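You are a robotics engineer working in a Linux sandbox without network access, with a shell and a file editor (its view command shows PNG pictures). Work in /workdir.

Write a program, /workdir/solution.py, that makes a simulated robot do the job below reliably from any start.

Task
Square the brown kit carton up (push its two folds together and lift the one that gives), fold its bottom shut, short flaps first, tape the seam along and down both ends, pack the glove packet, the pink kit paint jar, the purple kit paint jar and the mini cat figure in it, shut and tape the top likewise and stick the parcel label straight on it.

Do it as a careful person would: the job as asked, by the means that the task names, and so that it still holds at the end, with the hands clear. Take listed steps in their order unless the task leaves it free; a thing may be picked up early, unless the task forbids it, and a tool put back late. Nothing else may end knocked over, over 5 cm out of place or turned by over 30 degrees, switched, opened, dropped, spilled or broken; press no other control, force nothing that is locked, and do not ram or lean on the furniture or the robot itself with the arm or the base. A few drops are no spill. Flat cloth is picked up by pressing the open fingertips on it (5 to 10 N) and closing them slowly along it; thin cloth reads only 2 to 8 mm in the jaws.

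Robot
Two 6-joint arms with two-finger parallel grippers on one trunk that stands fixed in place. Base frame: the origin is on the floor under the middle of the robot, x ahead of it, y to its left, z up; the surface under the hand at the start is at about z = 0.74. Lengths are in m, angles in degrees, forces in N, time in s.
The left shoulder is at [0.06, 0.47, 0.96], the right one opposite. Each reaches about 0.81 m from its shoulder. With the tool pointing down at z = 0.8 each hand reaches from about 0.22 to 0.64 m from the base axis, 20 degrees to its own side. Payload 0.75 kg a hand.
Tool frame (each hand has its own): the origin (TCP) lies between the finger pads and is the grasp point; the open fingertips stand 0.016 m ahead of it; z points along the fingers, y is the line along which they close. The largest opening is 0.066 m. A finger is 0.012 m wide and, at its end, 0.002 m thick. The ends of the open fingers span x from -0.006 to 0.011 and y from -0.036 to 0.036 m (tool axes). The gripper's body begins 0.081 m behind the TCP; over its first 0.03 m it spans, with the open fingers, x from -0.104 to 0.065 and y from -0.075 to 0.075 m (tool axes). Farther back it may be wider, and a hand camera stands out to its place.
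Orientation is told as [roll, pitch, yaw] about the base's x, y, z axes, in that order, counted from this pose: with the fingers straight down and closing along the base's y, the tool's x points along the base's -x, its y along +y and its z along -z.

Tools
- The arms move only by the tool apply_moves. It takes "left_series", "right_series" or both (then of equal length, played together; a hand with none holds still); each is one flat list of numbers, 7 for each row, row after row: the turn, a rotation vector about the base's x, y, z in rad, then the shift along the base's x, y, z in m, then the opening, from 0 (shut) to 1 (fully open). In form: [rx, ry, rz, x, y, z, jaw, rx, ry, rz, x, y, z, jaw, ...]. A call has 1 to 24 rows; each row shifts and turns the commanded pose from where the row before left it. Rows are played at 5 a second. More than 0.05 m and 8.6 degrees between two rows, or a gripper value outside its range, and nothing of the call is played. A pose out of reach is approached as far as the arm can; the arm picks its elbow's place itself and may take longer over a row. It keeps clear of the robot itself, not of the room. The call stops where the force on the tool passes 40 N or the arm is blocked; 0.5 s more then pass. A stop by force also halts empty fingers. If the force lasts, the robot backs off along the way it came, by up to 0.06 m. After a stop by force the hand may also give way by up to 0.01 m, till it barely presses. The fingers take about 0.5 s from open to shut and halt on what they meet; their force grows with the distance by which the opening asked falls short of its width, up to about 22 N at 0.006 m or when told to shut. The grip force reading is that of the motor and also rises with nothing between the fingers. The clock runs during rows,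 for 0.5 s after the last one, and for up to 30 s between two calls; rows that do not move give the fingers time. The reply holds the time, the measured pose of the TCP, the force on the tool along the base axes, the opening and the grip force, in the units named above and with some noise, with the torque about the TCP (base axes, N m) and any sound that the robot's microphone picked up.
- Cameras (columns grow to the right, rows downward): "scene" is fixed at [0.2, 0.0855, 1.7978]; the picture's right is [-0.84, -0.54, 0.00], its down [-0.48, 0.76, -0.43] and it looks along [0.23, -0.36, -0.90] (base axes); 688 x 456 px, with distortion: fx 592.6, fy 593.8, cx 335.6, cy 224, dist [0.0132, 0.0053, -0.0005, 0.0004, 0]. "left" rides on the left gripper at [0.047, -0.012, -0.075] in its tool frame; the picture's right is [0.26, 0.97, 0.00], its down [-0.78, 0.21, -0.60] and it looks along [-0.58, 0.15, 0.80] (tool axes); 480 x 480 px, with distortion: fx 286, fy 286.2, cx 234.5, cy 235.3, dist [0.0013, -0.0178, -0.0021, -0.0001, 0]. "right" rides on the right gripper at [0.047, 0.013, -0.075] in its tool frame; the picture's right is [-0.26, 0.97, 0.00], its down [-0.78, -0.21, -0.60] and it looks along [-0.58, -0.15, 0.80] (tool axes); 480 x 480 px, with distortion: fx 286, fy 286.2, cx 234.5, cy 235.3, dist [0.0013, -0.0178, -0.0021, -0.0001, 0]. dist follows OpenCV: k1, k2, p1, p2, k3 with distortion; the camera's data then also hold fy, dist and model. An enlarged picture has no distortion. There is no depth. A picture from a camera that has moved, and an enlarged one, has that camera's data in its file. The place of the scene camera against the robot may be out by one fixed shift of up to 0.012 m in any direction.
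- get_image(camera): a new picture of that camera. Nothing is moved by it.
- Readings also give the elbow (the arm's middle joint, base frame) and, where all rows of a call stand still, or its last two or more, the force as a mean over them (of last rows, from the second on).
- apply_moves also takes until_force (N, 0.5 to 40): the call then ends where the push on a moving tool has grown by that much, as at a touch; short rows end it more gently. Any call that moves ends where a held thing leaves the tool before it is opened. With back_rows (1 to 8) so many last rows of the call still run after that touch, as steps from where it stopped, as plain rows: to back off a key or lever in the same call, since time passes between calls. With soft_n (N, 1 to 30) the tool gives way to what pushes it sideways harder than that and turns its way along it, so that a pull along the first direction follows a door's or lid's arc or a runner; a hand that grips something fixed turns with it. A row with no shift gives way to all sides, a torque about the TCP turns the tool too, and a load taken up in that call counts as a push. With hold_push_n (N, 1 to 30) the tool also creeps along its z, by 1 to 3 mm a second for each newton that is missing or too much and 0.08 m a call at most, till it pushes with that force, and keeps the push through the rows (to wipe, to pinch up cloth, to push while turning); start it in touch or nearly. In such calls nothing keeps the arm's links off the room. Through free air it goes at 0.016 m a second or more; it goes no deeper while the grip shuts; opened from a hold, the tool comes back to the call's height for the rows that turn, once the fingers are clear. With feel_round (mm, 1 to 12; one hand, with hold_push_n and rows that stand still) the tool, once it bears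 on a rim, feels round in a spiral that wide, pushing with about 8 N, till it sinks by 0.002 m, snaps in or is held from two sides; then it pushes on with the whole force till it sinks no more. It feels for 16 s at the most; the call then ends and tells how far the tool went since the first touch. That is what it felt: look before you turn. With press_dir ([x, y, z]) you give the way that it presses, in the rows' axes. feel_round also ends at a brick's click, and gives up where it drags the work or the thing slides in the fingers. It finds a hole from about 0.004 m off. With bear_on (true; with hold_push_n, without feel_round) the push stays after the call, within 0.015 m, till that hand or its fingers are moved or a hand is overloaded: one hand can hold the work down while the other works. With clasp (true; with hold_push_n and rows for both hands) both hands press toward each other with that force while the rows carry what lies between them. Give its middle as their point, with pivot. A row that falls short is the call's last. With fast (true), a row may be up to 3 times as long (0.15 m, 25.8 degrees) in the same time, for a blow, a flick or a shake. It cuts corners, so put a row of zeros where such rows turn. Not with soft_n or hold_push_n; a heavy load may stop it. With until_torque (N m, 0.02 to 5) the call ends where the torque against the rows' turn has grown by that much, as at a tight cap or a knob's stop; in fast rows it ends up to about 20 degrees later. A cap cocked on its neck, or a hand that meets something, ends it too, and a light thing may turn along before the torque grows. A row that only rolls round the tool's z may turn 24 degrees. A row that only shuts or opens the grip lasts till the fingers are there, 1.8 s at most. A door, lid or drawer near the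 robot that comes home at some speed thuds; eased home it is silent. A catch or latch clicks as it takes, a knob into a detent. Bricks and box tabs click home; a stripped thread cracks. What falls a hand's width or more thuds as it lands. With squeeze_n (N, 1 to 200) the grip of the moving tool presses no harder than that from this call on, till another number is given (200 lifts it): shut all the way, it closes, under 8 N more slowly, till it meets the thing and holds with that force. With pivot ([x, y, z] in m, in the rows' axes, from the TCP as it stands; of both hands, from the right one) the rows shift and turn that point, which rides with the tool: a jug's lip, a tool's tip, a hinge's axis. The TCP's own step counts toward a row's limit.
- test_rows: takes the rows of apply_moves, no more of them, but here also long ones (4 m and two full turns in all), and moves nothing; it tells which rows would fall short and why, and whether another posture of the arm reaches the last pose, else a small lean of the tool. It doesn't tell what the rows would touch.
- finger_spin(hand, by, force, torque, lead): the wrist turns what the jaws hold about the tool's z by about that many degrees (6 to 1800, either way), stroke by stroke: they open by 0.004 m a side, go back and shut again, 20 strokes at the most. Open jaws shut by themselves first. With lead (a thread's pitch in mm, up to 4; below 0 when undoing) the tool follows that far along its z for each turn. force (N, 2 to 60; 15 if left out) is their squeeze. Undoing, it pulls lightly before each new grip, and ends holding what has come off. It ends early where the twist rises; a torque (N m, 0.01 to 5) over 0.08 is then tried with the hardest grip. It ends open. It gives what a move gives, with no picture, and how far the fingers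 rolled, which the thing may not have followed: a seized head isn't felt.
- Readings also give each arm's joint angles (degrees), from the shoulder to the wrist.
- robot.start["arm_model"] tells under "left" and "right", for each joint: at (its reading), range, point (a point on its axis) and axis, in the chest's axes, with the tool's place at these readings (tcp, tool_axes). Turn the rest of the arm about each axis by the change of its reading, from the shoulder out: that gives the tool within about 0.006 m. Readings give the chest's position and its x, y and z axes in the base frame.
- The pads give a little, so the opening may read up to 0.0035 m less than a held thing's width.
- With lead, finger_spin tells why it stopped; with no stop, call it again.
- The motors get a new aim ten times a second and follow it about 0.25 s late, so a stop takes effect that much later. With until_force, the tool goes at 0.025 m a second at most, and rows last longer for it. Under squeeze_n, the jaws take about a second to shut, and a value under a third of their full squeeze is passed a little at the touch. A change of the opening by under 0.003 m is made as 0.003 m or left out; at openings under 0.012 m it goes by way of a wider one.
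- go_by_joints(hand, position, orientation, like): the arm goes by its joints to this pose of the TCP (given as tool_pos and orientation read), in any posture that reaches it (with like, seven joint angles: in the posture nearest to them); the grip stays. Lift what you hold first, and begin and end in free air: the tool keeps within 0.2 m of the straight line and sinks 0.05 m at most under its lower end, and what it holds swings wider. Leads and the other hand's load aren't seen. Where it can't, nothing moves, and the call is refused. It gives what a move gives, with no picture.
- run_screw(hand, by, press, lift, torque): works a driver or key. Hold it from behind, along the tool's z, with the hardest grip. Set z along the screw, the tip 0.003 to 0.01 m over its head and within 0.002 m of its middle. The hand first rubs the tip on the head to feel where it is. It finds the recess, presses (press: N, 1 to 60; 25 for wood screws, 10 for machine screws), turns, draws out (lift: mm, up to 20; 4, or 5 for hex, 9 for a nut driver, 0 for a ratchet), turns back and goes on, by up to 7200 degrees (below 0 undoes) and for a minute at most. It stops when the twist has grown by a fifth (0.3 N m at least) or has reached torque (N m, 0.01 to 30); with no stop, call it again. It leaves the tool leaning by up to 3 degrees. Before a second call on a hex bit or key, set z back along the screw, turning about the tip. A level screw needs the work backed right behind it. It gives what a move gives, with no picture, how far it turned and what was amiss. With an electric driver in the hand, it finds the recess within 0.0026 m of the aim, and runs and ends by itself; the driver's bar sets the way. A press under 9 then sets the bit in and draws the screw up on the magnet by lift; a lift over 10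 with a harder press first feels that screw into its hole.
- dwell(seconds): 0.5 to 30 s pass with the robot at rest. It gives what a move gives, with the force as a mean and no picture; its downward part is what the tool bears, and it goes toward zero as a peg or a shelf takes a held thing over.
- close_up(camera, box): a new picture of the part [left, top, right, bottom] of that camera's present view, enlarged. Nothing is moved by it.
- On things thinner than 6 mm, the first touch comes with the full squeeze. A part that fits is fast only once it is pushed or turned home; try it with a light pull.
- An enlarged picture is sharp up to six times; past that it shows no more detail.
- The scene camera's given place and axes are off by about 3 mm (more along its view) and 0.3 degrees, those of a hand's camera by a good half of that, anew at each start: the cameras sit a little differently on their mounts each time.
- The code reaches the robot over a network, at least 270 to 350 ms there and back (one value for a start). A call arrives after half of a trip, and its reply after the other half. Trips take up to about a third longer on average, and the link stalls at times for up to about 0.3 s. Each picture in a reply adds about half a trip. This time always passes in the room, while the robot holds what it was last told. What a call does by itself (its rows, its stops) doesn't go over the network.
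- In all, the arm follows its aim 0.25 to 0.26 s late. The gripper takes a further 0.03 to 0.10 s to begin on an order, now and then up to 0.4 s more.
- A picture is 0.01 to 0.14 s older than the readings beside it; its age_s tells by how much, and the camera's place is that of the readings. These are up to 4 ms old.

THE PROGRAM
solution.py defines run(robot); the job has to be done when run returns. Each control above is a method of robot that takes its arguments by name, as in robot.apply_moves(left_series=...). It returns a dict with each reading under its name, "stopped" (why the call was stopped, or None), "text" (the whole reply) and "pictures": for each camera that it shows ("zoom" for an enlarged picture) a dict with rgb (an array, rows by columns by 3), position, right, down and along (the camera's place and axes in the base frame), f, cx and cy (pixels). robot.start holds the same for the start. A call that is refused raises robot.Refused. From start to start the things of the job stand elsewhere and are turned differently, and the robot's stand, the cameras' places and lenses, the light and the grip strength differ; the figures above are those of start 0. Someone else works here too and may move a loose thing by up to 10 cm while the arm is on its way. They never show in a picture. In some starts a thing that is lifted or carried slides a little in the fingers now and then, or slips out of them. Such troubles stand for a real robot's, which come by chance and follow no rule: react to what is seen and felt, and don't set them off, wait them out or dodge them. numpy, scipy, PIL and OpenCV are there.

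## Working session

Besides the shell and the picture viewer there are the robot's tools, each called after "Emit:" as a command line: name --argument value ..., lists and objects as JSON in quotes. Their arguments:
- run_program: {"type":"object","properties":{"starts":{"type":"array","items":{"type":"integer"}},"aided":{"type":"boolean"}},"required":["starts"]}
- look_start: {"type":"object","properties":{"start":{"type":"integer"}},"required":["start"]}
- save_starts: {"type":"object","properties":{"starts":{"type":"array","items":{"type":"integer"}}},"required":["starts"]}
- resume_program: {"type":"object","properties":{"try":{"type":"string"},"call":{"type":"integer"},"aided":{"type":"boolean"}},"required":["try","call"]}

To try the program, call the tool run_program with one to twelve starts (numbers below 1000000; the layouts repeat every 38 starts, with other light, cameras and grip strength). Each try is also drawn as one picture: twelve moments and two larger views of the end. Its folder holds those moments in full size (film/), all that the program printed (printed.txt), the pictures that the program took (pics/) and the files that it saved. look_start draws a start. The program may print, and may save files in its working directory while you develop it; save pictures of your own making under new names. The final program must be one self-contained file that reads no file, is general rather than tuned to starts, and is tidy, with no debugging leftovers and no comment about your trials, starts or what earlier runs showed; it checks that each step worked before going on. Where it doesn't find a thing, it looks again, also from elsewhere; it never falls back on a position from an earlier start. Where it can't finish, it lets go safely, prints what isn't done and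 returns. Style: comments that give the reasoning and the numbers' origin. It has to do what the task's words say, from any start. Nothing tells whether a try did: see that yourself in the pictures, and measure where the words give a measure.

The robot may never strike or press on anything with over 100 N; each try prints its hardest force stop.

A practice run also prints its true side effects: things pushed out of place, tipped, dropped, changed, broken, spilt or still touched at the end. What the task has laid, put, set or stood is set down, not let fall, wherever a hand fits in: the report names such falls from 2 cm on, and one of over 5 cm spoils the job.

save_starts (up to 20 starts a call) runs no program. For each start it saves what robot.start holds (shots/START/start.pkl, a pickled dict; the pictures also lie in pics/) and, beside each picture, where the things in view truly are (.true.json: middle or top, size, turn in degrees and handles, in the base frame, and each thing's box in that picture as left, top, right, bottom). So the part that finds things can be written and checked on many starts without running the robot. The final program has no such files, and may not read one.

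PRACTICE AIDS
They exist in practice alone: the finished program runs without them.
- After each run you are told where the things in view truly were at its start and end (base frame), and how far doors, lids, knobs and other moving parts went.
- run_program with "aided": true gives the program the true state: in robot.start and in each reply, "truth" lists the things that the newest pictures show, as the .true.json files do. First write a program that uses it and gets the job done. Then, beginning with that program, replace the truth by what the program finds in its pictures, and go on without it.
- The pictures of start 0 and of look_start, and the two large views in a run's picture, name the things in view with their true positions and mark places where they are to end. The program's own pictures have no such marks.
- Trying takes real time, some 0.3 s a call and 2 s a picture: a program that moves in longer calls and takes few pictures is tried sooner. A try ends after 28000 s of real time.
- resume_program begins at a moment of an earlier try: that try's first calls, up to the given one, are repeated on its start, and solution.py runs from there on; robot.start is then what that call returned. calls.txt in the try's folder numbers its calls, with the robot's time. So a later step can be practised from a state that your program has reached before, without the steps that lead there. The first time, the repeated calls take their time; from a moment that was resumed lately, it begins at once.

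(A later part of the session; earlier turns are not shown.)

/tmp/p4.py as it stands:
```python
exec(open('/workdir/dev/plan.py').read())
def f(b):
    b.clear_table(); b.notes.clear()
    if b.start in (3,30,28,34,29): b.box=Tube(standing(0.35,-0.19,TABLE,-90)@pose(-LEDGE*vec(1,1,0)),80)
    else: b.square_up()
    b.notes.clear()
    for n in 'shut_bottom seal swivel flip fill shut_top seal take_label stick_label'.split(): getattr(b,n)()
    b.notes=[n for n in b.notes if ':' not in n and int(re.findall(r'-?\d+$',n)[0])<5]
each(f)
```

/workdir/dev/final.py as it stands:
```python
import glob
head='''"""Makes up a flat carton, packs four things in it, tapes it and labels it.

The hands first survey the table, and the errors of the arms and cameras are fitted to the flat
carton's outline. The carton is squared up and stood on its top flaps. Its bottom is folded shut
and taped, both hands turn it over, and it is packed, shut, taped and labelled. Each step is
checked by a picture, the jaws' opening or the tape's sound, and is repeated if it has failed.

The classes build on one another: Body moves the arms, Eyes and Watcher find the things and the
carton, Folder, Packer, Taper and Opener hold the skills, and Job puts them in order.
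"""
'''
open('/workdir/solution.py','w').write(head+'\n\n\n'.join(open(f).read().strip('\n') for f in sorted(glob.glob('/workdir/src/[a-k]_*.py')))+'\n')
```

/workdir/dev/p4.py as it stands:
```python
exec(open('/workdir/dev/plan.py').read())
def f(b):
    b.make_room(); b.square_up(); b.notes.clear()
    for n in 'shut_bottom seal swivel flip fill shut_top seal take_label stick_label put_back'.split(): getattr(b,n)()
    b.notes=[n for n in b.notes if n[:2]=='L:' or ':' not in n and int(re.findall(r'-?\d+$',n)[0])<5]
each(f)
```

```bash
cd /workdir && cat src/h_pack.py; cat runs/130_start264/log.txt | head -20 | cut -c1-160; grep -E "^[0-9]+ (tape |sight)" runs/130_start262/log.txt
```

```text
# ---------------------------------------------------------------- packing
# The short flaps sweep through both ends of the carton when they are pressed in. Only the flat
# packet may lie there; the jars and the cat stand in a row across the middle. The packet goes
# in tilted by 15 degrees, which keeps the hand's rail off the short flap above it.

FLOOR = -HEIGHT - 0.0005  # in the middle; the short flaps raise it by a board at the ends
# The places are those for a packet at the near end; the row keeps 9 mm away from it.
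PLACES = {
    PACKET: [pose((0.046, y, FLOOR + BOARD + 0.0195), rot(Y, -15) @ rot(Z, 90)) for y in (0.012, -0.012)],
    PINK: [pose((-0.009, 0.047, FLOOR + 0.025), rot(Z, yaw)) for yaw in (90, 70, 110)],
    PURPLE: [pose((-0.009, -0.047, FLOOR + 0.025), rot(Z, yaw)) for yaw in (90, 70, 110)],
    CAT: [pose((-0.004, 0, FLOOR + 0.0385))]}
# How far over its middle each is held, and the squeeze in N; the packet is of thin card.
HOLDS = {PACKET: (0.013, 7), PINK: (0.019, 14), PURPLE: (0.019, 14), CAT: (0.0275, 10)}
PARKED = 0.17  # the work on the carton stays to the right of this y


class Packer(Folder):
    def __init__(self, robot):
        super().__init__(robot)
        self.misses = dict.fromkeys(HOLDS, 0)  # how many picks of each thing have failed in a row

    def plan_carry(self, side, name, goals, exact, anyhow=False):
        """The tool's poses at both ends and the goal, for the best way to bring a thing to one of
        these goals; None if there is none. The packet has to be gripped across its width. So has
        the cat if that can be done, as its head tends to squirt out of other grips."""
        frame, size, boxes = self.places[name], SIZES[name], self.around([name])
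        yaws = (0, 180) if name == PACKET or name == CAT and not anyhow else range(0, 360, 10)
        leans = (0, 8, -8, 16, -16, 24, -24) + (34, -34, 44, -44, 54, -54, 62, -62) * anyhow
        turns = (0, 180) if exact else range(0, 360, 30)
        if any(map(toppled, goals)):
            yaws, turns, leans = (90, 270), (90, 270), (90, -90, 105, -105, 75, -75, 120, -120)
        elif toppled(frame):  # the hand takes it aslant and leans the other way to stand it up
            yaws, leans = (90, 270), (45, -45, 35, -35, 55, -55, 65, -65) * anyhow
        picks = [frame @ pose(R=rot(Z, yaw)) for yaw in yaws]
        puts = [goal @ pose(R=rot(Z, turn)) for goal in goals for turn in turns]
        # Only between the jars do the fingertips have to stay that high on the cat.
        height = HOLDS[name][0] - 0.007 * (name == CAT and not exact)
        plans, least = [], 0.003 if exact or anyhow else 0.008
        rank = self.misses[name] // 2  # a way that has failed twice gives place to the next best
        for lean in leans:
            way = rot(Y, lean) @ -Z
            spot = (height - 0.003) * Z - 0.009 * way if toppled(frame) else (height + (1e-4 * abs(lean) if abs(lean) < 50 else -0.004)) * Z
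            hold = tool(spot, way, Y)
            rate = lambda frames, rise, width: self.rate(side, [[shifted(K @ hold, rise * Z), K @ hold] for K in frames], boxes, width)
            room, pick = rate(picks, 0.07, OPENING if len(yaws) > 2 else min(size[1] + 0.018, OPENING))
            if room > least:
                room_there, put = rate(puts, 0.1, size[1] + 0.008)
                if room_there > least:
                    goal = puts[put] @ inv(picks[pick]) @ frame
                    plans.append((min(room, room_there, 0.0095) - 1e-4 * abs(lean), picks[pick] @ hold, puts[put] @ hold, goal))
                    if min(room, room_there) >= 0.0095 and len(plans) > rank:
                        break
        return sorted(plans, key=lambda plan: -plan[0])[rank % len(plans)][1:] if plans else None

    def descend(self, side, T, speed=0.08):
        """Goes straight to T from a settled pose, and tells whether nothing was in the way."""
        free = self.move({side: T}, speed=speed) and norm(self.arms[side].lag) < 0.009
        if free:
            self.settle(side, tries=2)
        return free

    def pick(self, side, name, T):
        """Takes a thing with the tool at T, as corrected by a last look, and tells whether it has it."""
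        arm, size = self.arms[side], SIZES[name]
        # The pads give by up to 3.5 mm. A round thing that reads narrower may be gripped off its
        # middle and squirt out; if it reads so again after a new look, that is its width there.
        narrowest = size[1] - (0.008 if self.misses[name] else 0.0045)
        self.misses[name] += 1
        self.travel(side, shifted(T, 0.07 * Z), self.around(), OPENING if size[1] > 0.04 else 0.056)
        self.settle(side)
        correction = self.check_place(side, name)
        if correction is None or not self.can_follow(side, [shifted(correction @ T, rise * Z) for rise in (0.07, 0.035, 0)]):
            return False
        T = correction @ T
        self.move({side: shifted(T, 0.045 * Z)})
        self.settle(side)
        if self.descend(side, T):
            self.grip(side, 0, rest=3, squeeze_n=HOLDS[name][1])
            if narrowest < arm.width < size[1] + 0.011 and self.shift(side, 0.07 * Z) and arm.width > 0.02:
                arm.load, self.misses[name] = at(inv(T) @ self.places.pop(name), box_points(size)), 0
                return True
        self.release(side, OPENING)
        self.find_again(name)
        return False

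    def rise_clear(self, side):
        """Lifts the load over its neighbours, as the arm sags when it sets out sideways."""
        arm = self.arms[side]
        heights = [(self.room(side, self.around()).clearance(q), rise) for rise in (0, 0.02, 0.04)
                   for q in [arm.joints_for(shifted(arm.goal, rise * Z), 0.002)] if q is not None]
        rise = max(heights, key=lambda height: min(height[0], 0.025) - 0.1 * height[1], default=(0, 0))[1]
        return not rise or self.shift(side, rise * Z)

    def release(self, side, width):
        """The fingers open wide only when they are over the neighbours, before the hand goes up."""
        arm = self.arms[side]
        arm.load = np.zeros((0, 3))
        self.grip(side, min(arm.width + 0.011, width), rest=2)
        self.shift(side, 0.007 * Z)
        self.grip(side, width)
        self.shift(side, 0.11 * Z if arm.goal[2, 3] < 0.83 else 0.03 * Z)

    def carry(self, side, name, plan, aside=0 * X):
        """Tries to bring a thing to its goal, and tells whether it was set down there. Where
        something is in the way, it tries again that much aside."""
        arm, start, (pick, put, goal) = self.arms[side], self.places[name], plan
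        if not self.pick(side, name, pick):
            return False
        above = shifted(put, (0.115 if self.boxed(goal) else 0.06) * Z)
        try:
            held = self.rise_clear(side) and self.travel(side, above, self.around())
        except Trouble:  # it goes back to where it came from
            held, above, put, goal = True, arm.goal, pick, start
        if held:
            for k in range(3):
                self.settle(side)
                held = self.descend(side, shifted(put, k * aside + 0.01 * Z))
                if held or arm.width < 0.02 or k == 2:
                    break
                self.move({side: shifted(above, (k + 1) * aside)}, speed=0.08)
            held = held and self.move({side: shifted(put, k * aside - 0.001 * Z)}, speed=0.03)
        held = held and arm.width > 0.02
        self.places[name] = goal if held and toppled(goal) else standing(
            *(goal if held else arm.tcp)[:2, 3], TABLE + SIZES[name][2] / 2, heading(goal[:3, 0]) * (name in (PACKET, CAT)))
        self.release(side, min(max(arm.width, 0.03) + 0.02, OPENING))
        if not held:
            self.find_again(name)
        return held

    def boxed(self, frame):
        return isinstance(self.box, Box) and (np.abs(at(inv(self.box.frame), frame[:3, 3]))[:2] < (LENGTH / 2, WIDTH / 2)).all()

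    def plan_parking(self, side, name, reserved=()):
        """A way to a spot that lies on the table and leaves a finger's room round the thing: on the
        left, or for the right hand in the middle, from where the left one takes it on."""
        xs = np.arange(0.28, 0.61, 0.012)
        xs, ys = (xs, np.arange(0.45, PARKED + 0.005, -0.012)) if side == 'left' else (xs[:9:2], np.arange(0.04, -0.09, -0.02))
        frame, others, reach = self.places[name], self.around([name]) + list(reserved), max(SIZES[name][:2]) / 2
        margin = lambda x, y: min(x - self.front, self.left_edge - y)
        spots = [pose((x, y, TABLE + SIZES[name][2] / 2)) for y in ys for x in xs
                 if margin(x, y) > reach + 0.014 and gap(vec(x, y, TABLE + 0.005)[None], others) > reach + 0.028]
        if name == CAT:  # should it topple, it must not fall off the table
            spots.sort(key=lambda spot: -min(margin(*spot[:2, 3]), 0.075))
        if not toppled(frame):
            return self.plan_carry(side, name, spots[:5], False) or self.plan_carry(side, name, spots[:5], False, True)
        # A toppled cat may be stood up where it lies. Where the hand can't get at its head for that, it is
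        # first laid elsewhere, across the left arm's reach.
        here = [pose((*frame[:2, 3], TABLE + SIZES[name][2] / 2))] * bool(not self.boxed(frame) and margin(*frame[:2, 3]) > 0.075)
        lying = [standing(*spot[:2], TABLE + SIZES[name][1] / 2, heading(spot - SHOULDER['left']) + turn) @ pose(R=CAT_RESTS[1])
                 for spot in (spot[:3, 3] for spot in spots) if gap(spot[None], others) > 0.07 for turn in (20, 160)]
        return self.plan_carry(side, name, spots[:4] + here, False, True) or self.plan_carry(side, name, lying[:10], False, True)

    def clear_table(self, reserved):
        """Parks the things to pack on the left, out of the carton's way and clear of these boxes."""
        def in_way(name):
            return self.places[name][1, 3] < PARKED or gap(at(self.places[name], box_points(SIZES[name])), reserved) < 0.015

        for _ in range(16):
            names = sorted(filter(in_way, HOLDS), key=lambda name: -self.places[name][1, 3])
            plans = ((side, name, self.plan_parking(side, name, reserved)) for side in HANDS for name in (names if side == 'left' else names[::-1]))
            side, name, plan = next((choice for choice in plans if choice[2]), (None,) * 3)
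            if not names:
                return
            if plan is None:
                break
            self.carry(side, name, plan)
            if side == 'right' or self.places[name][1, 3] < PARKED:
                self.go_home(side)
        raise Trouble('the table cannot be cleared for the carton')

    def pack(self):
        ends = [self.box.frame @ pose(R=rot(Z, turn)) for turn in (180, 0)]
        for name, places in PLACES.items():
            for _ in range(7):
                # What can't be gripped as it has to go in is first put where it can. What has
                # slipped into the carton is taken up again, as it may lie in the flaps' way.
                plan = (self.plan_carry('left', name, [end @ place for end in ends for place in places], True)
                        or self.plan_parking('left', name))
                if plan is None or self.carry('left', name, plan, -0.004 * ends[0][:3, 0]) and self.boxed(self.places[name]):
                    break
            if not self.boxed(self.places[name]):
                raise Trouble(f'the {name} cannot be put in')
            ends = [max(ends, key=lambda end: at(inv(end), self.places[name][:3, 3])[0])]
            del self.places[name]

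flat [433, -15, 740] h-94.4 a2.0 gauge [3, -1, 0] 0.3 edges 0.280 0.516 labe[1, -1, 0] tape[-2, 1, 1] pink[4, 0] purp[1, -1] glov[2, -1, 0] cat [2, -1, -2]
55 AGAIN cat figure [371, 68, 778] [2, -1, -2]
55 check cat  None [2, -1, -2]
55 carry left cat  False [388, 438, 778] lean 0
80 AGAIN cat figure [370, 68, 778] [2, -1, -2]
80 carry left cat  False [388, 438, 778] lean 0
94 AGAIN cat figure [371, 68, 778] [2, -1, -2]
94 check cat  None [2, -1, -2]
94 carry left cat  False [388, 438, 778] lean 8
154 square_up [522,-23] h-100.6 a2.0
179 pin 44 20 1 h2.5 miss -0.3 e-1 [5, -6, 22]
204 HAND left no room
205 square_up [540,-21] h-101.4 a82.7
253 shut_bott [341,-71] h91.8 sk2.7 n106 f1 l-1 r-0
284 shut_bott [337,-71] h92.5 sk2.6 n96 f96 l-2 r-0 ERR[4,0],-0.1 n~103
298 place_box [367,-111] h125.0 sk2.1 n95 f91 l-1 r-1 n~103 f~97
343 seal [368,-111] h125.1 sk2.6 n95 f91 l53 r53 n~103 f~97
345 check tape ok [-4, -4, 0]
358 sight droop 2.5 true 2.2
409 tape  F -38,-24,-10 S -99,-81,-63,-46,-28,-10,7,32,49,66,83 | lat,rot [2, -1] [10, 1]
304 sight droop 4.0 true 3.1
356 tape  F -38,-17,4,24 S -81,-63,-46,-28,-10,7,32,49,66,83,100 | lat,rot [2, -1] [8, 5]
417 sight droop 5.0 true 3.3
443 tape  F -38,-24 F | lat,rot [3, 2] [9, 2]
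477 sight droop 4.7 true 3.0
532 tape  F -24,-10,4,24 S -90,-72,-54,-37,-19,-2,24,41,58,75,92 | lat,rot [-8, -1] [-4, 7]
870 sight droop 4.0 true 3.0
925 tape  F -52 snap-31,-31,-17,4 S -99,-81,-63,-46,-28,-10,15,24,49,66,83,100 | lat,rot [-6, -1] [4, 6]
1001 sight droop 4.2 true 3.2
1053 tape  F -52,-45 snap-31,-31,-17,4 S -99,-90,-72,-54,-37,-19,-2,15,32,58,75,92 | lat,rot [1, -1] [7, 5]
```

```bash
cd /workdir && cat src/j_open.py; OMP_NUM_THREADS=1 python3 dev/p4.py 3 32 5 11
```

```text
# ---------------------------------------------------------------- squaring the carton up
# Pushed from both folds the flat carton only tilts, so its lower layer is held down. The long flap
# below juts out 3.5 mm beyond the short one above, and the left fingertip presses on that ledge.
# The right hand pushes the other fold toward the first and lifts it. The creases spring back by
# over 50 degrees, so it goes on to where they end, at 135 degrees.

LEDGE = vec(0.12, -FLAT_HALF + 0.0015, BOARD)
SWING = (8, 16, 25, 35, 46, 58, 72, 86, 100, 112, 122, 130, 138)
FLAT_POINTS = np.vstack([border(0, FLAT_LENGTH, -FLAT_HALF, FLAT_HALF, 0.01, -0.001, 0.012), rectangle(0, FLAT_LENGTH, -0.1, 0.1, 0.01, 0.06)])
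FLAT_MIDDLE = vec(FLAT_LENGTH / 2, 0, 0)
FLAT_SPOTS = {'left': vec(0.02, -0.105, 0.008), 'right': vec(0.2, 0, FLAT_TOP)}
# The space that the flaps sweep, from 65 mm up and less the 8 mm that a hand is asked to keep.
SWEPT = pose((0.13, 0, 0.115)), (0.48, 2 * FLAT_HALF - 0.016, 0.1)
# The hand goes 25 mm lower than it is checked at, so the arms' platform is taken that much higher.
PLATFORM = shifted(FURNITURE[1][0], 0.025 * Z), FURNITURE[1][1]


class Opener(Taper):
    feeder_was = gun_was = None

    def on_ledge(self, frame, lean, aside, sign, out=0.0, rise=0.0):
        """The left tool, leaning away from the upper layer, with its leading corner on the ledge."""
        way = rot(Z, -aside)
        corner = LEDGE + vec(0, -out, rise) + way @ vec(0.005 * np.sign(aside), 0.002 * cos(lean), 0.002 * sin(lean))
        return frame @ fingers(corner, way @ Y * sin(lean) - Z * cos(lean), sign * Z)

    def under_wall(self, tube, lean, aside, sign, angle, radius=0.125, along=-0.07, rise=0.0):
        """The open right tool with its lower fingertip under the wall at the fold that gives. It is
        nearly in line with the ledge, so that its push doesn't turn the carton."""
        z = tube.frame[:3, :3] @ rot(Z, aside) @ (-X * sin(lean) - Z * cos(lean))
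        T = fingers(tube.on_wall(angle, radius, along) + rise * Z, z, sign * Z)
        return shifted(T, sign * T[:3, 1] * (OPENING / 2 + 0.002))

    def plan_opening(self, tube):
        """The room left by the best way for both hands, and the ways."""
        boxes, frame = self.things(), tube.frame
        pins = list(product((44, 40), (20, 0, 30, 40), (1, -1)))
        paths = [[self.on_ledge(frame, *way, out, 0.016) for out in (0, 0.024)] for way in pins]
        room, pin = self.rate('left', paths, boxes + [(frame @ SWEPT[0], SWEPT[1]), PLATFORM], enough=0.015)
        lifts = list(product((44, 36), (0, 15, -15), (1, -1)))
        paths = [[self.under_wall(tube, *way, angle) for angle in (138, 90, 45)] + [self.under_wall(tube, *way, 0, 0.172, -0.1, 0.02)]
                 for way in lifts]
        more, lift = self.rate('right', paths, boxes + [PLATFORM], OPENING, enough=0.015) if room > 0 else (-1, None)
        # Close to its shoulder the right arm is too stiff to feel for the table.
        more = min(more, (norm((at(frame, (FLAT_LENGTH + 0.025, -0.1, 0)) - SHOULDER['right'])[:2]) - 0.2) / 3)
        return (min(room, more), pins[pin], lifts[lift]) if more > 0 else (-1, None, None)

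    def swing_room(self, frame):
        """The room for the carton to swing over, and for the right fingertip on the table."""
        swept = np.vstack([FLAT_POINTS] + [np.linspace((-k, -FLAT_HALF, k), (-k, FLAT_HALF, k), 14) for k in (0.04, 0.075, 0.11)])
        return min(gap(at(frame, swept), self.things()) + 0.002, at(frame, (FLAT_LENGTH + 0.022, -0.1, 0))[0] - self.front)

    def opening_room(self, frame):
        return min(self.plan_opening(Tube(frame))[0], self.swing_room(frame), 0.012)

    def opening_place(self):
        """The place with the most room for all that, and among equals the one with the least turn."""
        def worth(room, enough):  # the last 5 mm count most
            return min(room - enough, 0) + 6 * min(room - 0.005, 0)

        places, now = [], heading(self.box.frame[:3, 0])
        for x, y, yaw in product(np.arange(0.29, 0.385, 0.008), np.arange(-0.19, -0.07, 0.015), (now, *range(-115, -69, 6))):
            frame = standing(x, y, TABLE, yaw) @ pose(-LEDGE * vec(1, 1, 0))
            effort = 1e-4 * abs(yaw - now) + 0.002 * (yaw != now) + 0.04 * abs(y + 0.12)
            places.append((worth(self.swing_room(frame), 0.025) - effort, frame))
        best = (-0.15, self.box.frame)
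        for score, frame in sorted(places, key=lambda place: -place[0]):
            if score > best[0]:
                best = max(best, (score + 2 * worth(self.plan_opening(Tube(frame))[0], 0.015), frame), key=lambda place: place[0])
        return best[1]

    def work_place(self, z):
        """The room round the carton and its place: where it is stood on its top flaps, or else where
        it is packed. The left hand reaches in only if that is within 2 cm of the place planned."""
        x, y, yaw = (max(0.335, self.front + 0.065), -0.07, 92) if z == UPSIDE_DOWN else (max(0.315, self.front + 0.055), -0.035, 90)
        foot = border(-LENGTH / 2, LENGTH / 2, -WIDTH / 2, WIDTH / 2, TABLE + 0.03 - z, BOARD, 0.008)
        places = [standing(x - nearer, y - aside, z, yaw) for aside in (0, 0.01, 0.02) for nearer in (0, 0.012)]
        return max(((min(gap(at(K, foot), self.things()), 0.015), K) for K in places), key=lambda place: place[0])

    def plan_room(self):
        """How far the feeder has to go to the left and the gun to the right for the work on the carton."""
        places, best = self.places, (-2, None)
        for feeder, gun in sorted(product((0, 0.035, 0.07, 0.1, 0.14, 0.19), (0, 0.1)), key=sum):
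            self.places = {LEAFLET: places[LEAFLET], FEEDER: places[FEEDER] @ pose(-feeder * X), GUN: shifted(places[GUN], -gun * Y)}
            room, effort = min(self.work_place(z)[0] for z in (UPSIDE_DOWN, UPRIGHT)) - 0.008, 0.014 * (feeder + gun)
            if room - effort > best[0]:
                best = max(best, (min(self.opening_room(self.opening_place()), room) - effort, (feeder, gun)))
        self.places = places
        return best[1]

    def push_feeder(self, goal, within):
        """Pushes the feeder along its x till it is level with the goal. The open fingers meet it
        at two points, 4 cm over the table, so that it neither turns nor tips."""
        name = FEEDER if FEEDER in self.places else EMPTY
        for _ in range(8):
            frame = self.places[name]
            far = at(inv(frame), goal[:3, 3])[0]
            if abs(far) < within:
                return
            side, way = 'right' if far < 0 else 'left', np.sign(far) * X

            def path(lean, aside, sign):
                z = rot(Z, aside) @ way * sin(lean) - Z * cos(lean)
                T = fingers(vec(0, 0.0265, -0.035) - way * (SIZES[name][0] / 2 + 0.004), z, sign * np.cross(z, way))
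                return [frame @ shifted(T, along * way + rise * Z) for along, rise in ((-0.025, 0.06), (-0.025, 0), (abs(far), 0))]

            options = product((25, 35, 45), (0, 25, -25, 50, -50), (1, -1))
            above, first, last = path(*self.best(side, path, options, self.around([name]), OPENING))
            self.travel(side, above, self.around(), OPENING)
            if self.check_place(None, name) is not None:
                self.settle(side)
                self.move({side: first}, speed=0.08)
                # The stretched arm yields by 35 mm under the 5 N that it takes.
                self.trace({side: [between(first, last, min(k / 8, 1)) for k in range(1, 12)]}, 0.045, 0.03)
                self.places[name] = frame @ pose(way * ((self.arms[side].tcp - first)[:3, 3] @ frame[:3, :3] @ way - 0.025))
                self.move({side: [between(first, last, 0.2), between(above, last, 0.2)]}, speed=0.06)
                self.go_home(side)
                self.check_place(None, name)
        raise Trouble('the label feeder cannot be pushed aside')

    def make_room(self):
        feeder, gun = self.plan_room()
        start = self.places[FEEDER]
        swept = start @ pose(-feeder / 2 * X) @ MIDDLES[FEEDER], np.add(SIZES[FEEDER], feeder * X)
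        self.clear_table([swept] if feeder else [])
        if feeder:
            self.feeder_was = start
            self.push_feeder(start @ pose(-feeder * X), 0.01)
        if gun:
            self.park_gun()

    def park_gun(self):
        if self.gun_was is None and self.places[GUN][1, 3] > -0.58:
            self.gun_was = self.places[GUN]
            self.move_gun(shifted(self.gun_was, -0.1 * Y))

    def put_back(self):
        """What was moved aside has to end within 5 cm of its place. The feeder stops a little
        short, which leaves the carton room."""
        if self.feeder_was is not None:
            self.push_feeder(self.feeder_was @ pose(-0.012 * X), 0.028)
        if self.gun_was is not None or self.gun_home is not None:
            self.move_gun(self.gun_home if self.gun_was is None else self.gun_was)

    def bring_flat(self, goal):
        """One hand can only shift the flat carton. It is turned by both, at a place where the
        left one reaches it."""
        start, things = self.box.frame, self.things()
        unturned = shifted(start, at(goal, FLAT_MIDDLE) - at(start, FLAT_MIDDLE))

        def merit(turning):
            stations = [start, *turning, goal]
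            points = np.vstack([at(between(A, B, k / 5), FLAT_POINTS) for A, B in zip(stations, stations[1:]) for k in range(1, 6)])
            reach = max(norm((at(K, FLAT_SPOTS['left']) - SHOULDER['left'])[:2]) for K in turning)
            room = min(gap(points, things), points[:, 0].min() - self.front + 0.08, 0.02)  # it may overhang a little
            room = min(room, min(at(K, spot)[0] for K in turning for spot in FLAT_SPOTS.values()) - 0.225)  # the arms' platform
            way = sum(norm((B - A)[:3, 3]) + 0.2 * (A is not B) for A, B in zip(stations, stations[1:]))
            return room - 3 * max(reach - LEFT_REACH - 0.005, 0) - 0.01 * way

        def pull(goal):
            self.slide({'right': FLAT_SPOTS['right']}, goal, rise)

        rise, self.box.angle = WIDTH * sin(self.box.angle - 2), 2  # the fingers press it flat again
        if abs(wrap(heading(goal[:3, 0]) - heading(start[:3, 0]))) < 1:
            return pull(goal)
        offsets = [vec(x, y, 0) for x, y in product(np.arange(-0.15, 0.151, 0.025), repeat=2)]
        first, second = max(((A, B) for offset in offsets for A in (start, shifted(unturned, offset))
                             for B in (goal, shifted(goal, offset))), key=merit)
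        if first is not start:
            return pull(first)
        self.slide(FLAT_SPOTS, second, rise)

    def feel_table(self, side, T, width):
        """By how much higher than at T the fingertip meets the table; it ends 8 mm above it."""
        self.travel(side, shifted(T, 0.035 * Z), self.around(), width)
        self.move({side: shifted(T, 0.006 * Z)})
        self.settle(side)
        error = self.lower([side], 4, 0.035) - T[2, 3]
        self.move({side: shifted(T, (error + 0.008) * Z)})
        return error

    def pin_ledge(self, way, height):
        """Comes in at that height over the lower flap till the upper one stops it, and presses down
        there. Gives how far over the ledge the fingertip then stands: it is 3.5 mm lower on the
        table and 7.5 mm higher on the upper flap."""
        frame = self.box.frame
        error = self.feel_table('left', self.on_ledge(frame, *way, 0.024, -BOARD), 0)
        place = lambda out, rise: self.on_ledge(frame, *way, out, rise + error)
        self.trace({'left': [place(out, height) for out in (0.02, 0.017, 0.014, 0.011, 0.008, 0.005, 0.001, -0.004, -0.008)]}, 0.012)
        self.shift('left', -Z * (height + 0.017), speed=0.03)
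        _, pushed, miss = (self.left.tcp - place(0, 0))[:3, 3] @ frame[:3, :3]
        self.box.frame = frame @ pose(max(pushed - 0.003, 0) * Y)
        # It takes about 8 N to keep the carton from sliding away from the other hand.
        self.shift('left', -Z * np.clip(0.021 - self.left.lag[2], 0, 0.012), speed=0.03)
        return miss

    def lift_fold(self, way, error):
        """The fingertip doesn't fit under the fold at first and only takes it by its edge, from
        which it would slip later on. So it lifts twice, the second time from farther beneath."""
        place = lambda angle, radius, along, rise=0.0: self.under_wall(self.box, *way, angle, radius, along, rise + error)
        self.trace({'right': [place(0, radius, -0.1, 0.003) for radius in (0.172, 0.167, 0.162)]}, 0.012)
        extra = (self.right.goal - place(0, 0.162, -0.1, 0.003))[:3, 3]
        path = [place(0, 0.142, -0.1, 0.003)] + [place(angle, 0.139, -0.1) for angle in (4, 10, 20, 32, 45)]
        if not self.move({'right': [shifted(T, extra) for T in path]}, speed=0.04, rest=12):
            return
        self.move({'right': [place(angle, 0.15, -0.1) for angle in (32, 20, 8)] + [place(6, 0.16, -0.07)]}, speed=0.06)
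        self.trace({'right': [place(angle, 0.125, -0.07) for angle in SWING]}, most=0.008)
        self.call('dwell', seconds=4)
        self.box.angle = 88
        self.move({'right': [place(angle, 0.125, -0.07) for angle in (122, 105, 88, 72, 60)]}, speed=0.07)

    def square_up(self):
        height, goal, slides = 0.0025, None, 0

        def step():
            nonlocal height, goal, slides
            room = self.opening_room(self.box.frame)
            if room < 0.012:
                goal = self.opening_place() if goal is None else goal
                # The longer it takes to get the carton there, the less room will do.
                if room < max(self.opening_room(goal) - 0.002 - 0.001 * slides, 0.001):
                    slides += 1
                    return self.bring_flat(goal)
            _, pin, lift = self.plan_opening(self.box)
            error = self.feel_table('right', self.under_wall(self.box, *lift, 0, 0.175, -0.1), OPENING)
            miss = self.pin_ledge(pin, height)
            if -0.002 < miss < 0.003:
                self.lift_fold(lift, error)
            else:
                height = np.clip(height - 0.0015 * np.sign(miss), -0.001, 0.006)
            self.back_off('right')
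            self.back_off('left', by=0.06)

        self.insist(step, lambda: self.box.angle > 70, 'the carton does not open', 18)

    def stand_up(self, goal):
        """Takes the upper bottom flap and stands the carton on its top flaps. The hand holds on."""
        tube, self.box = self.box, self.box.as_box()
        centre = pose(-HEIGHT / 2 * Z)
        raised = [pose((*K[:2, 3], 0.93), K[:3, :3]) for K in (self.box.frame @ centre, goal @ centre)]
        stations = [between(*raised, k / 4) @ inv(centre) for k in range(5)] + [shifted(goal, 0.012 * Z)]
        try:
            self.pinch('right', 'left', stations, (-24, -30))
        except Trouble:
            self.box = tube
            raise
        self.drag(['right'], stations)
        self.lower(['right'])
        self.box.frame = shifted(goal, self.right.lag * (1, 1, 0))


3 L:(-1, -20)  [753 calls 3641 rows 33s]
32 L:(1, -20)  [747 calls 4058 rows 31s]
5 L:(1, -20)  [690 calls 3343 rows 20s]
11 L:(1, -20)  [686 calls 3322 rows 32s]
```

```bash
cd /workdir && python3 dev/final.py && python3 -m py_compile solution.py && cp solution.py old/final_133.py && wc -l solution.py && grep -n -i -E "truth|pickle|open\(|debug|trial|earlier run" solution.py; python3 -m pyflakes solution.py 2>&1 | head
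```

```text
2706 solution.py
python3.13: No module named pyflakes
```

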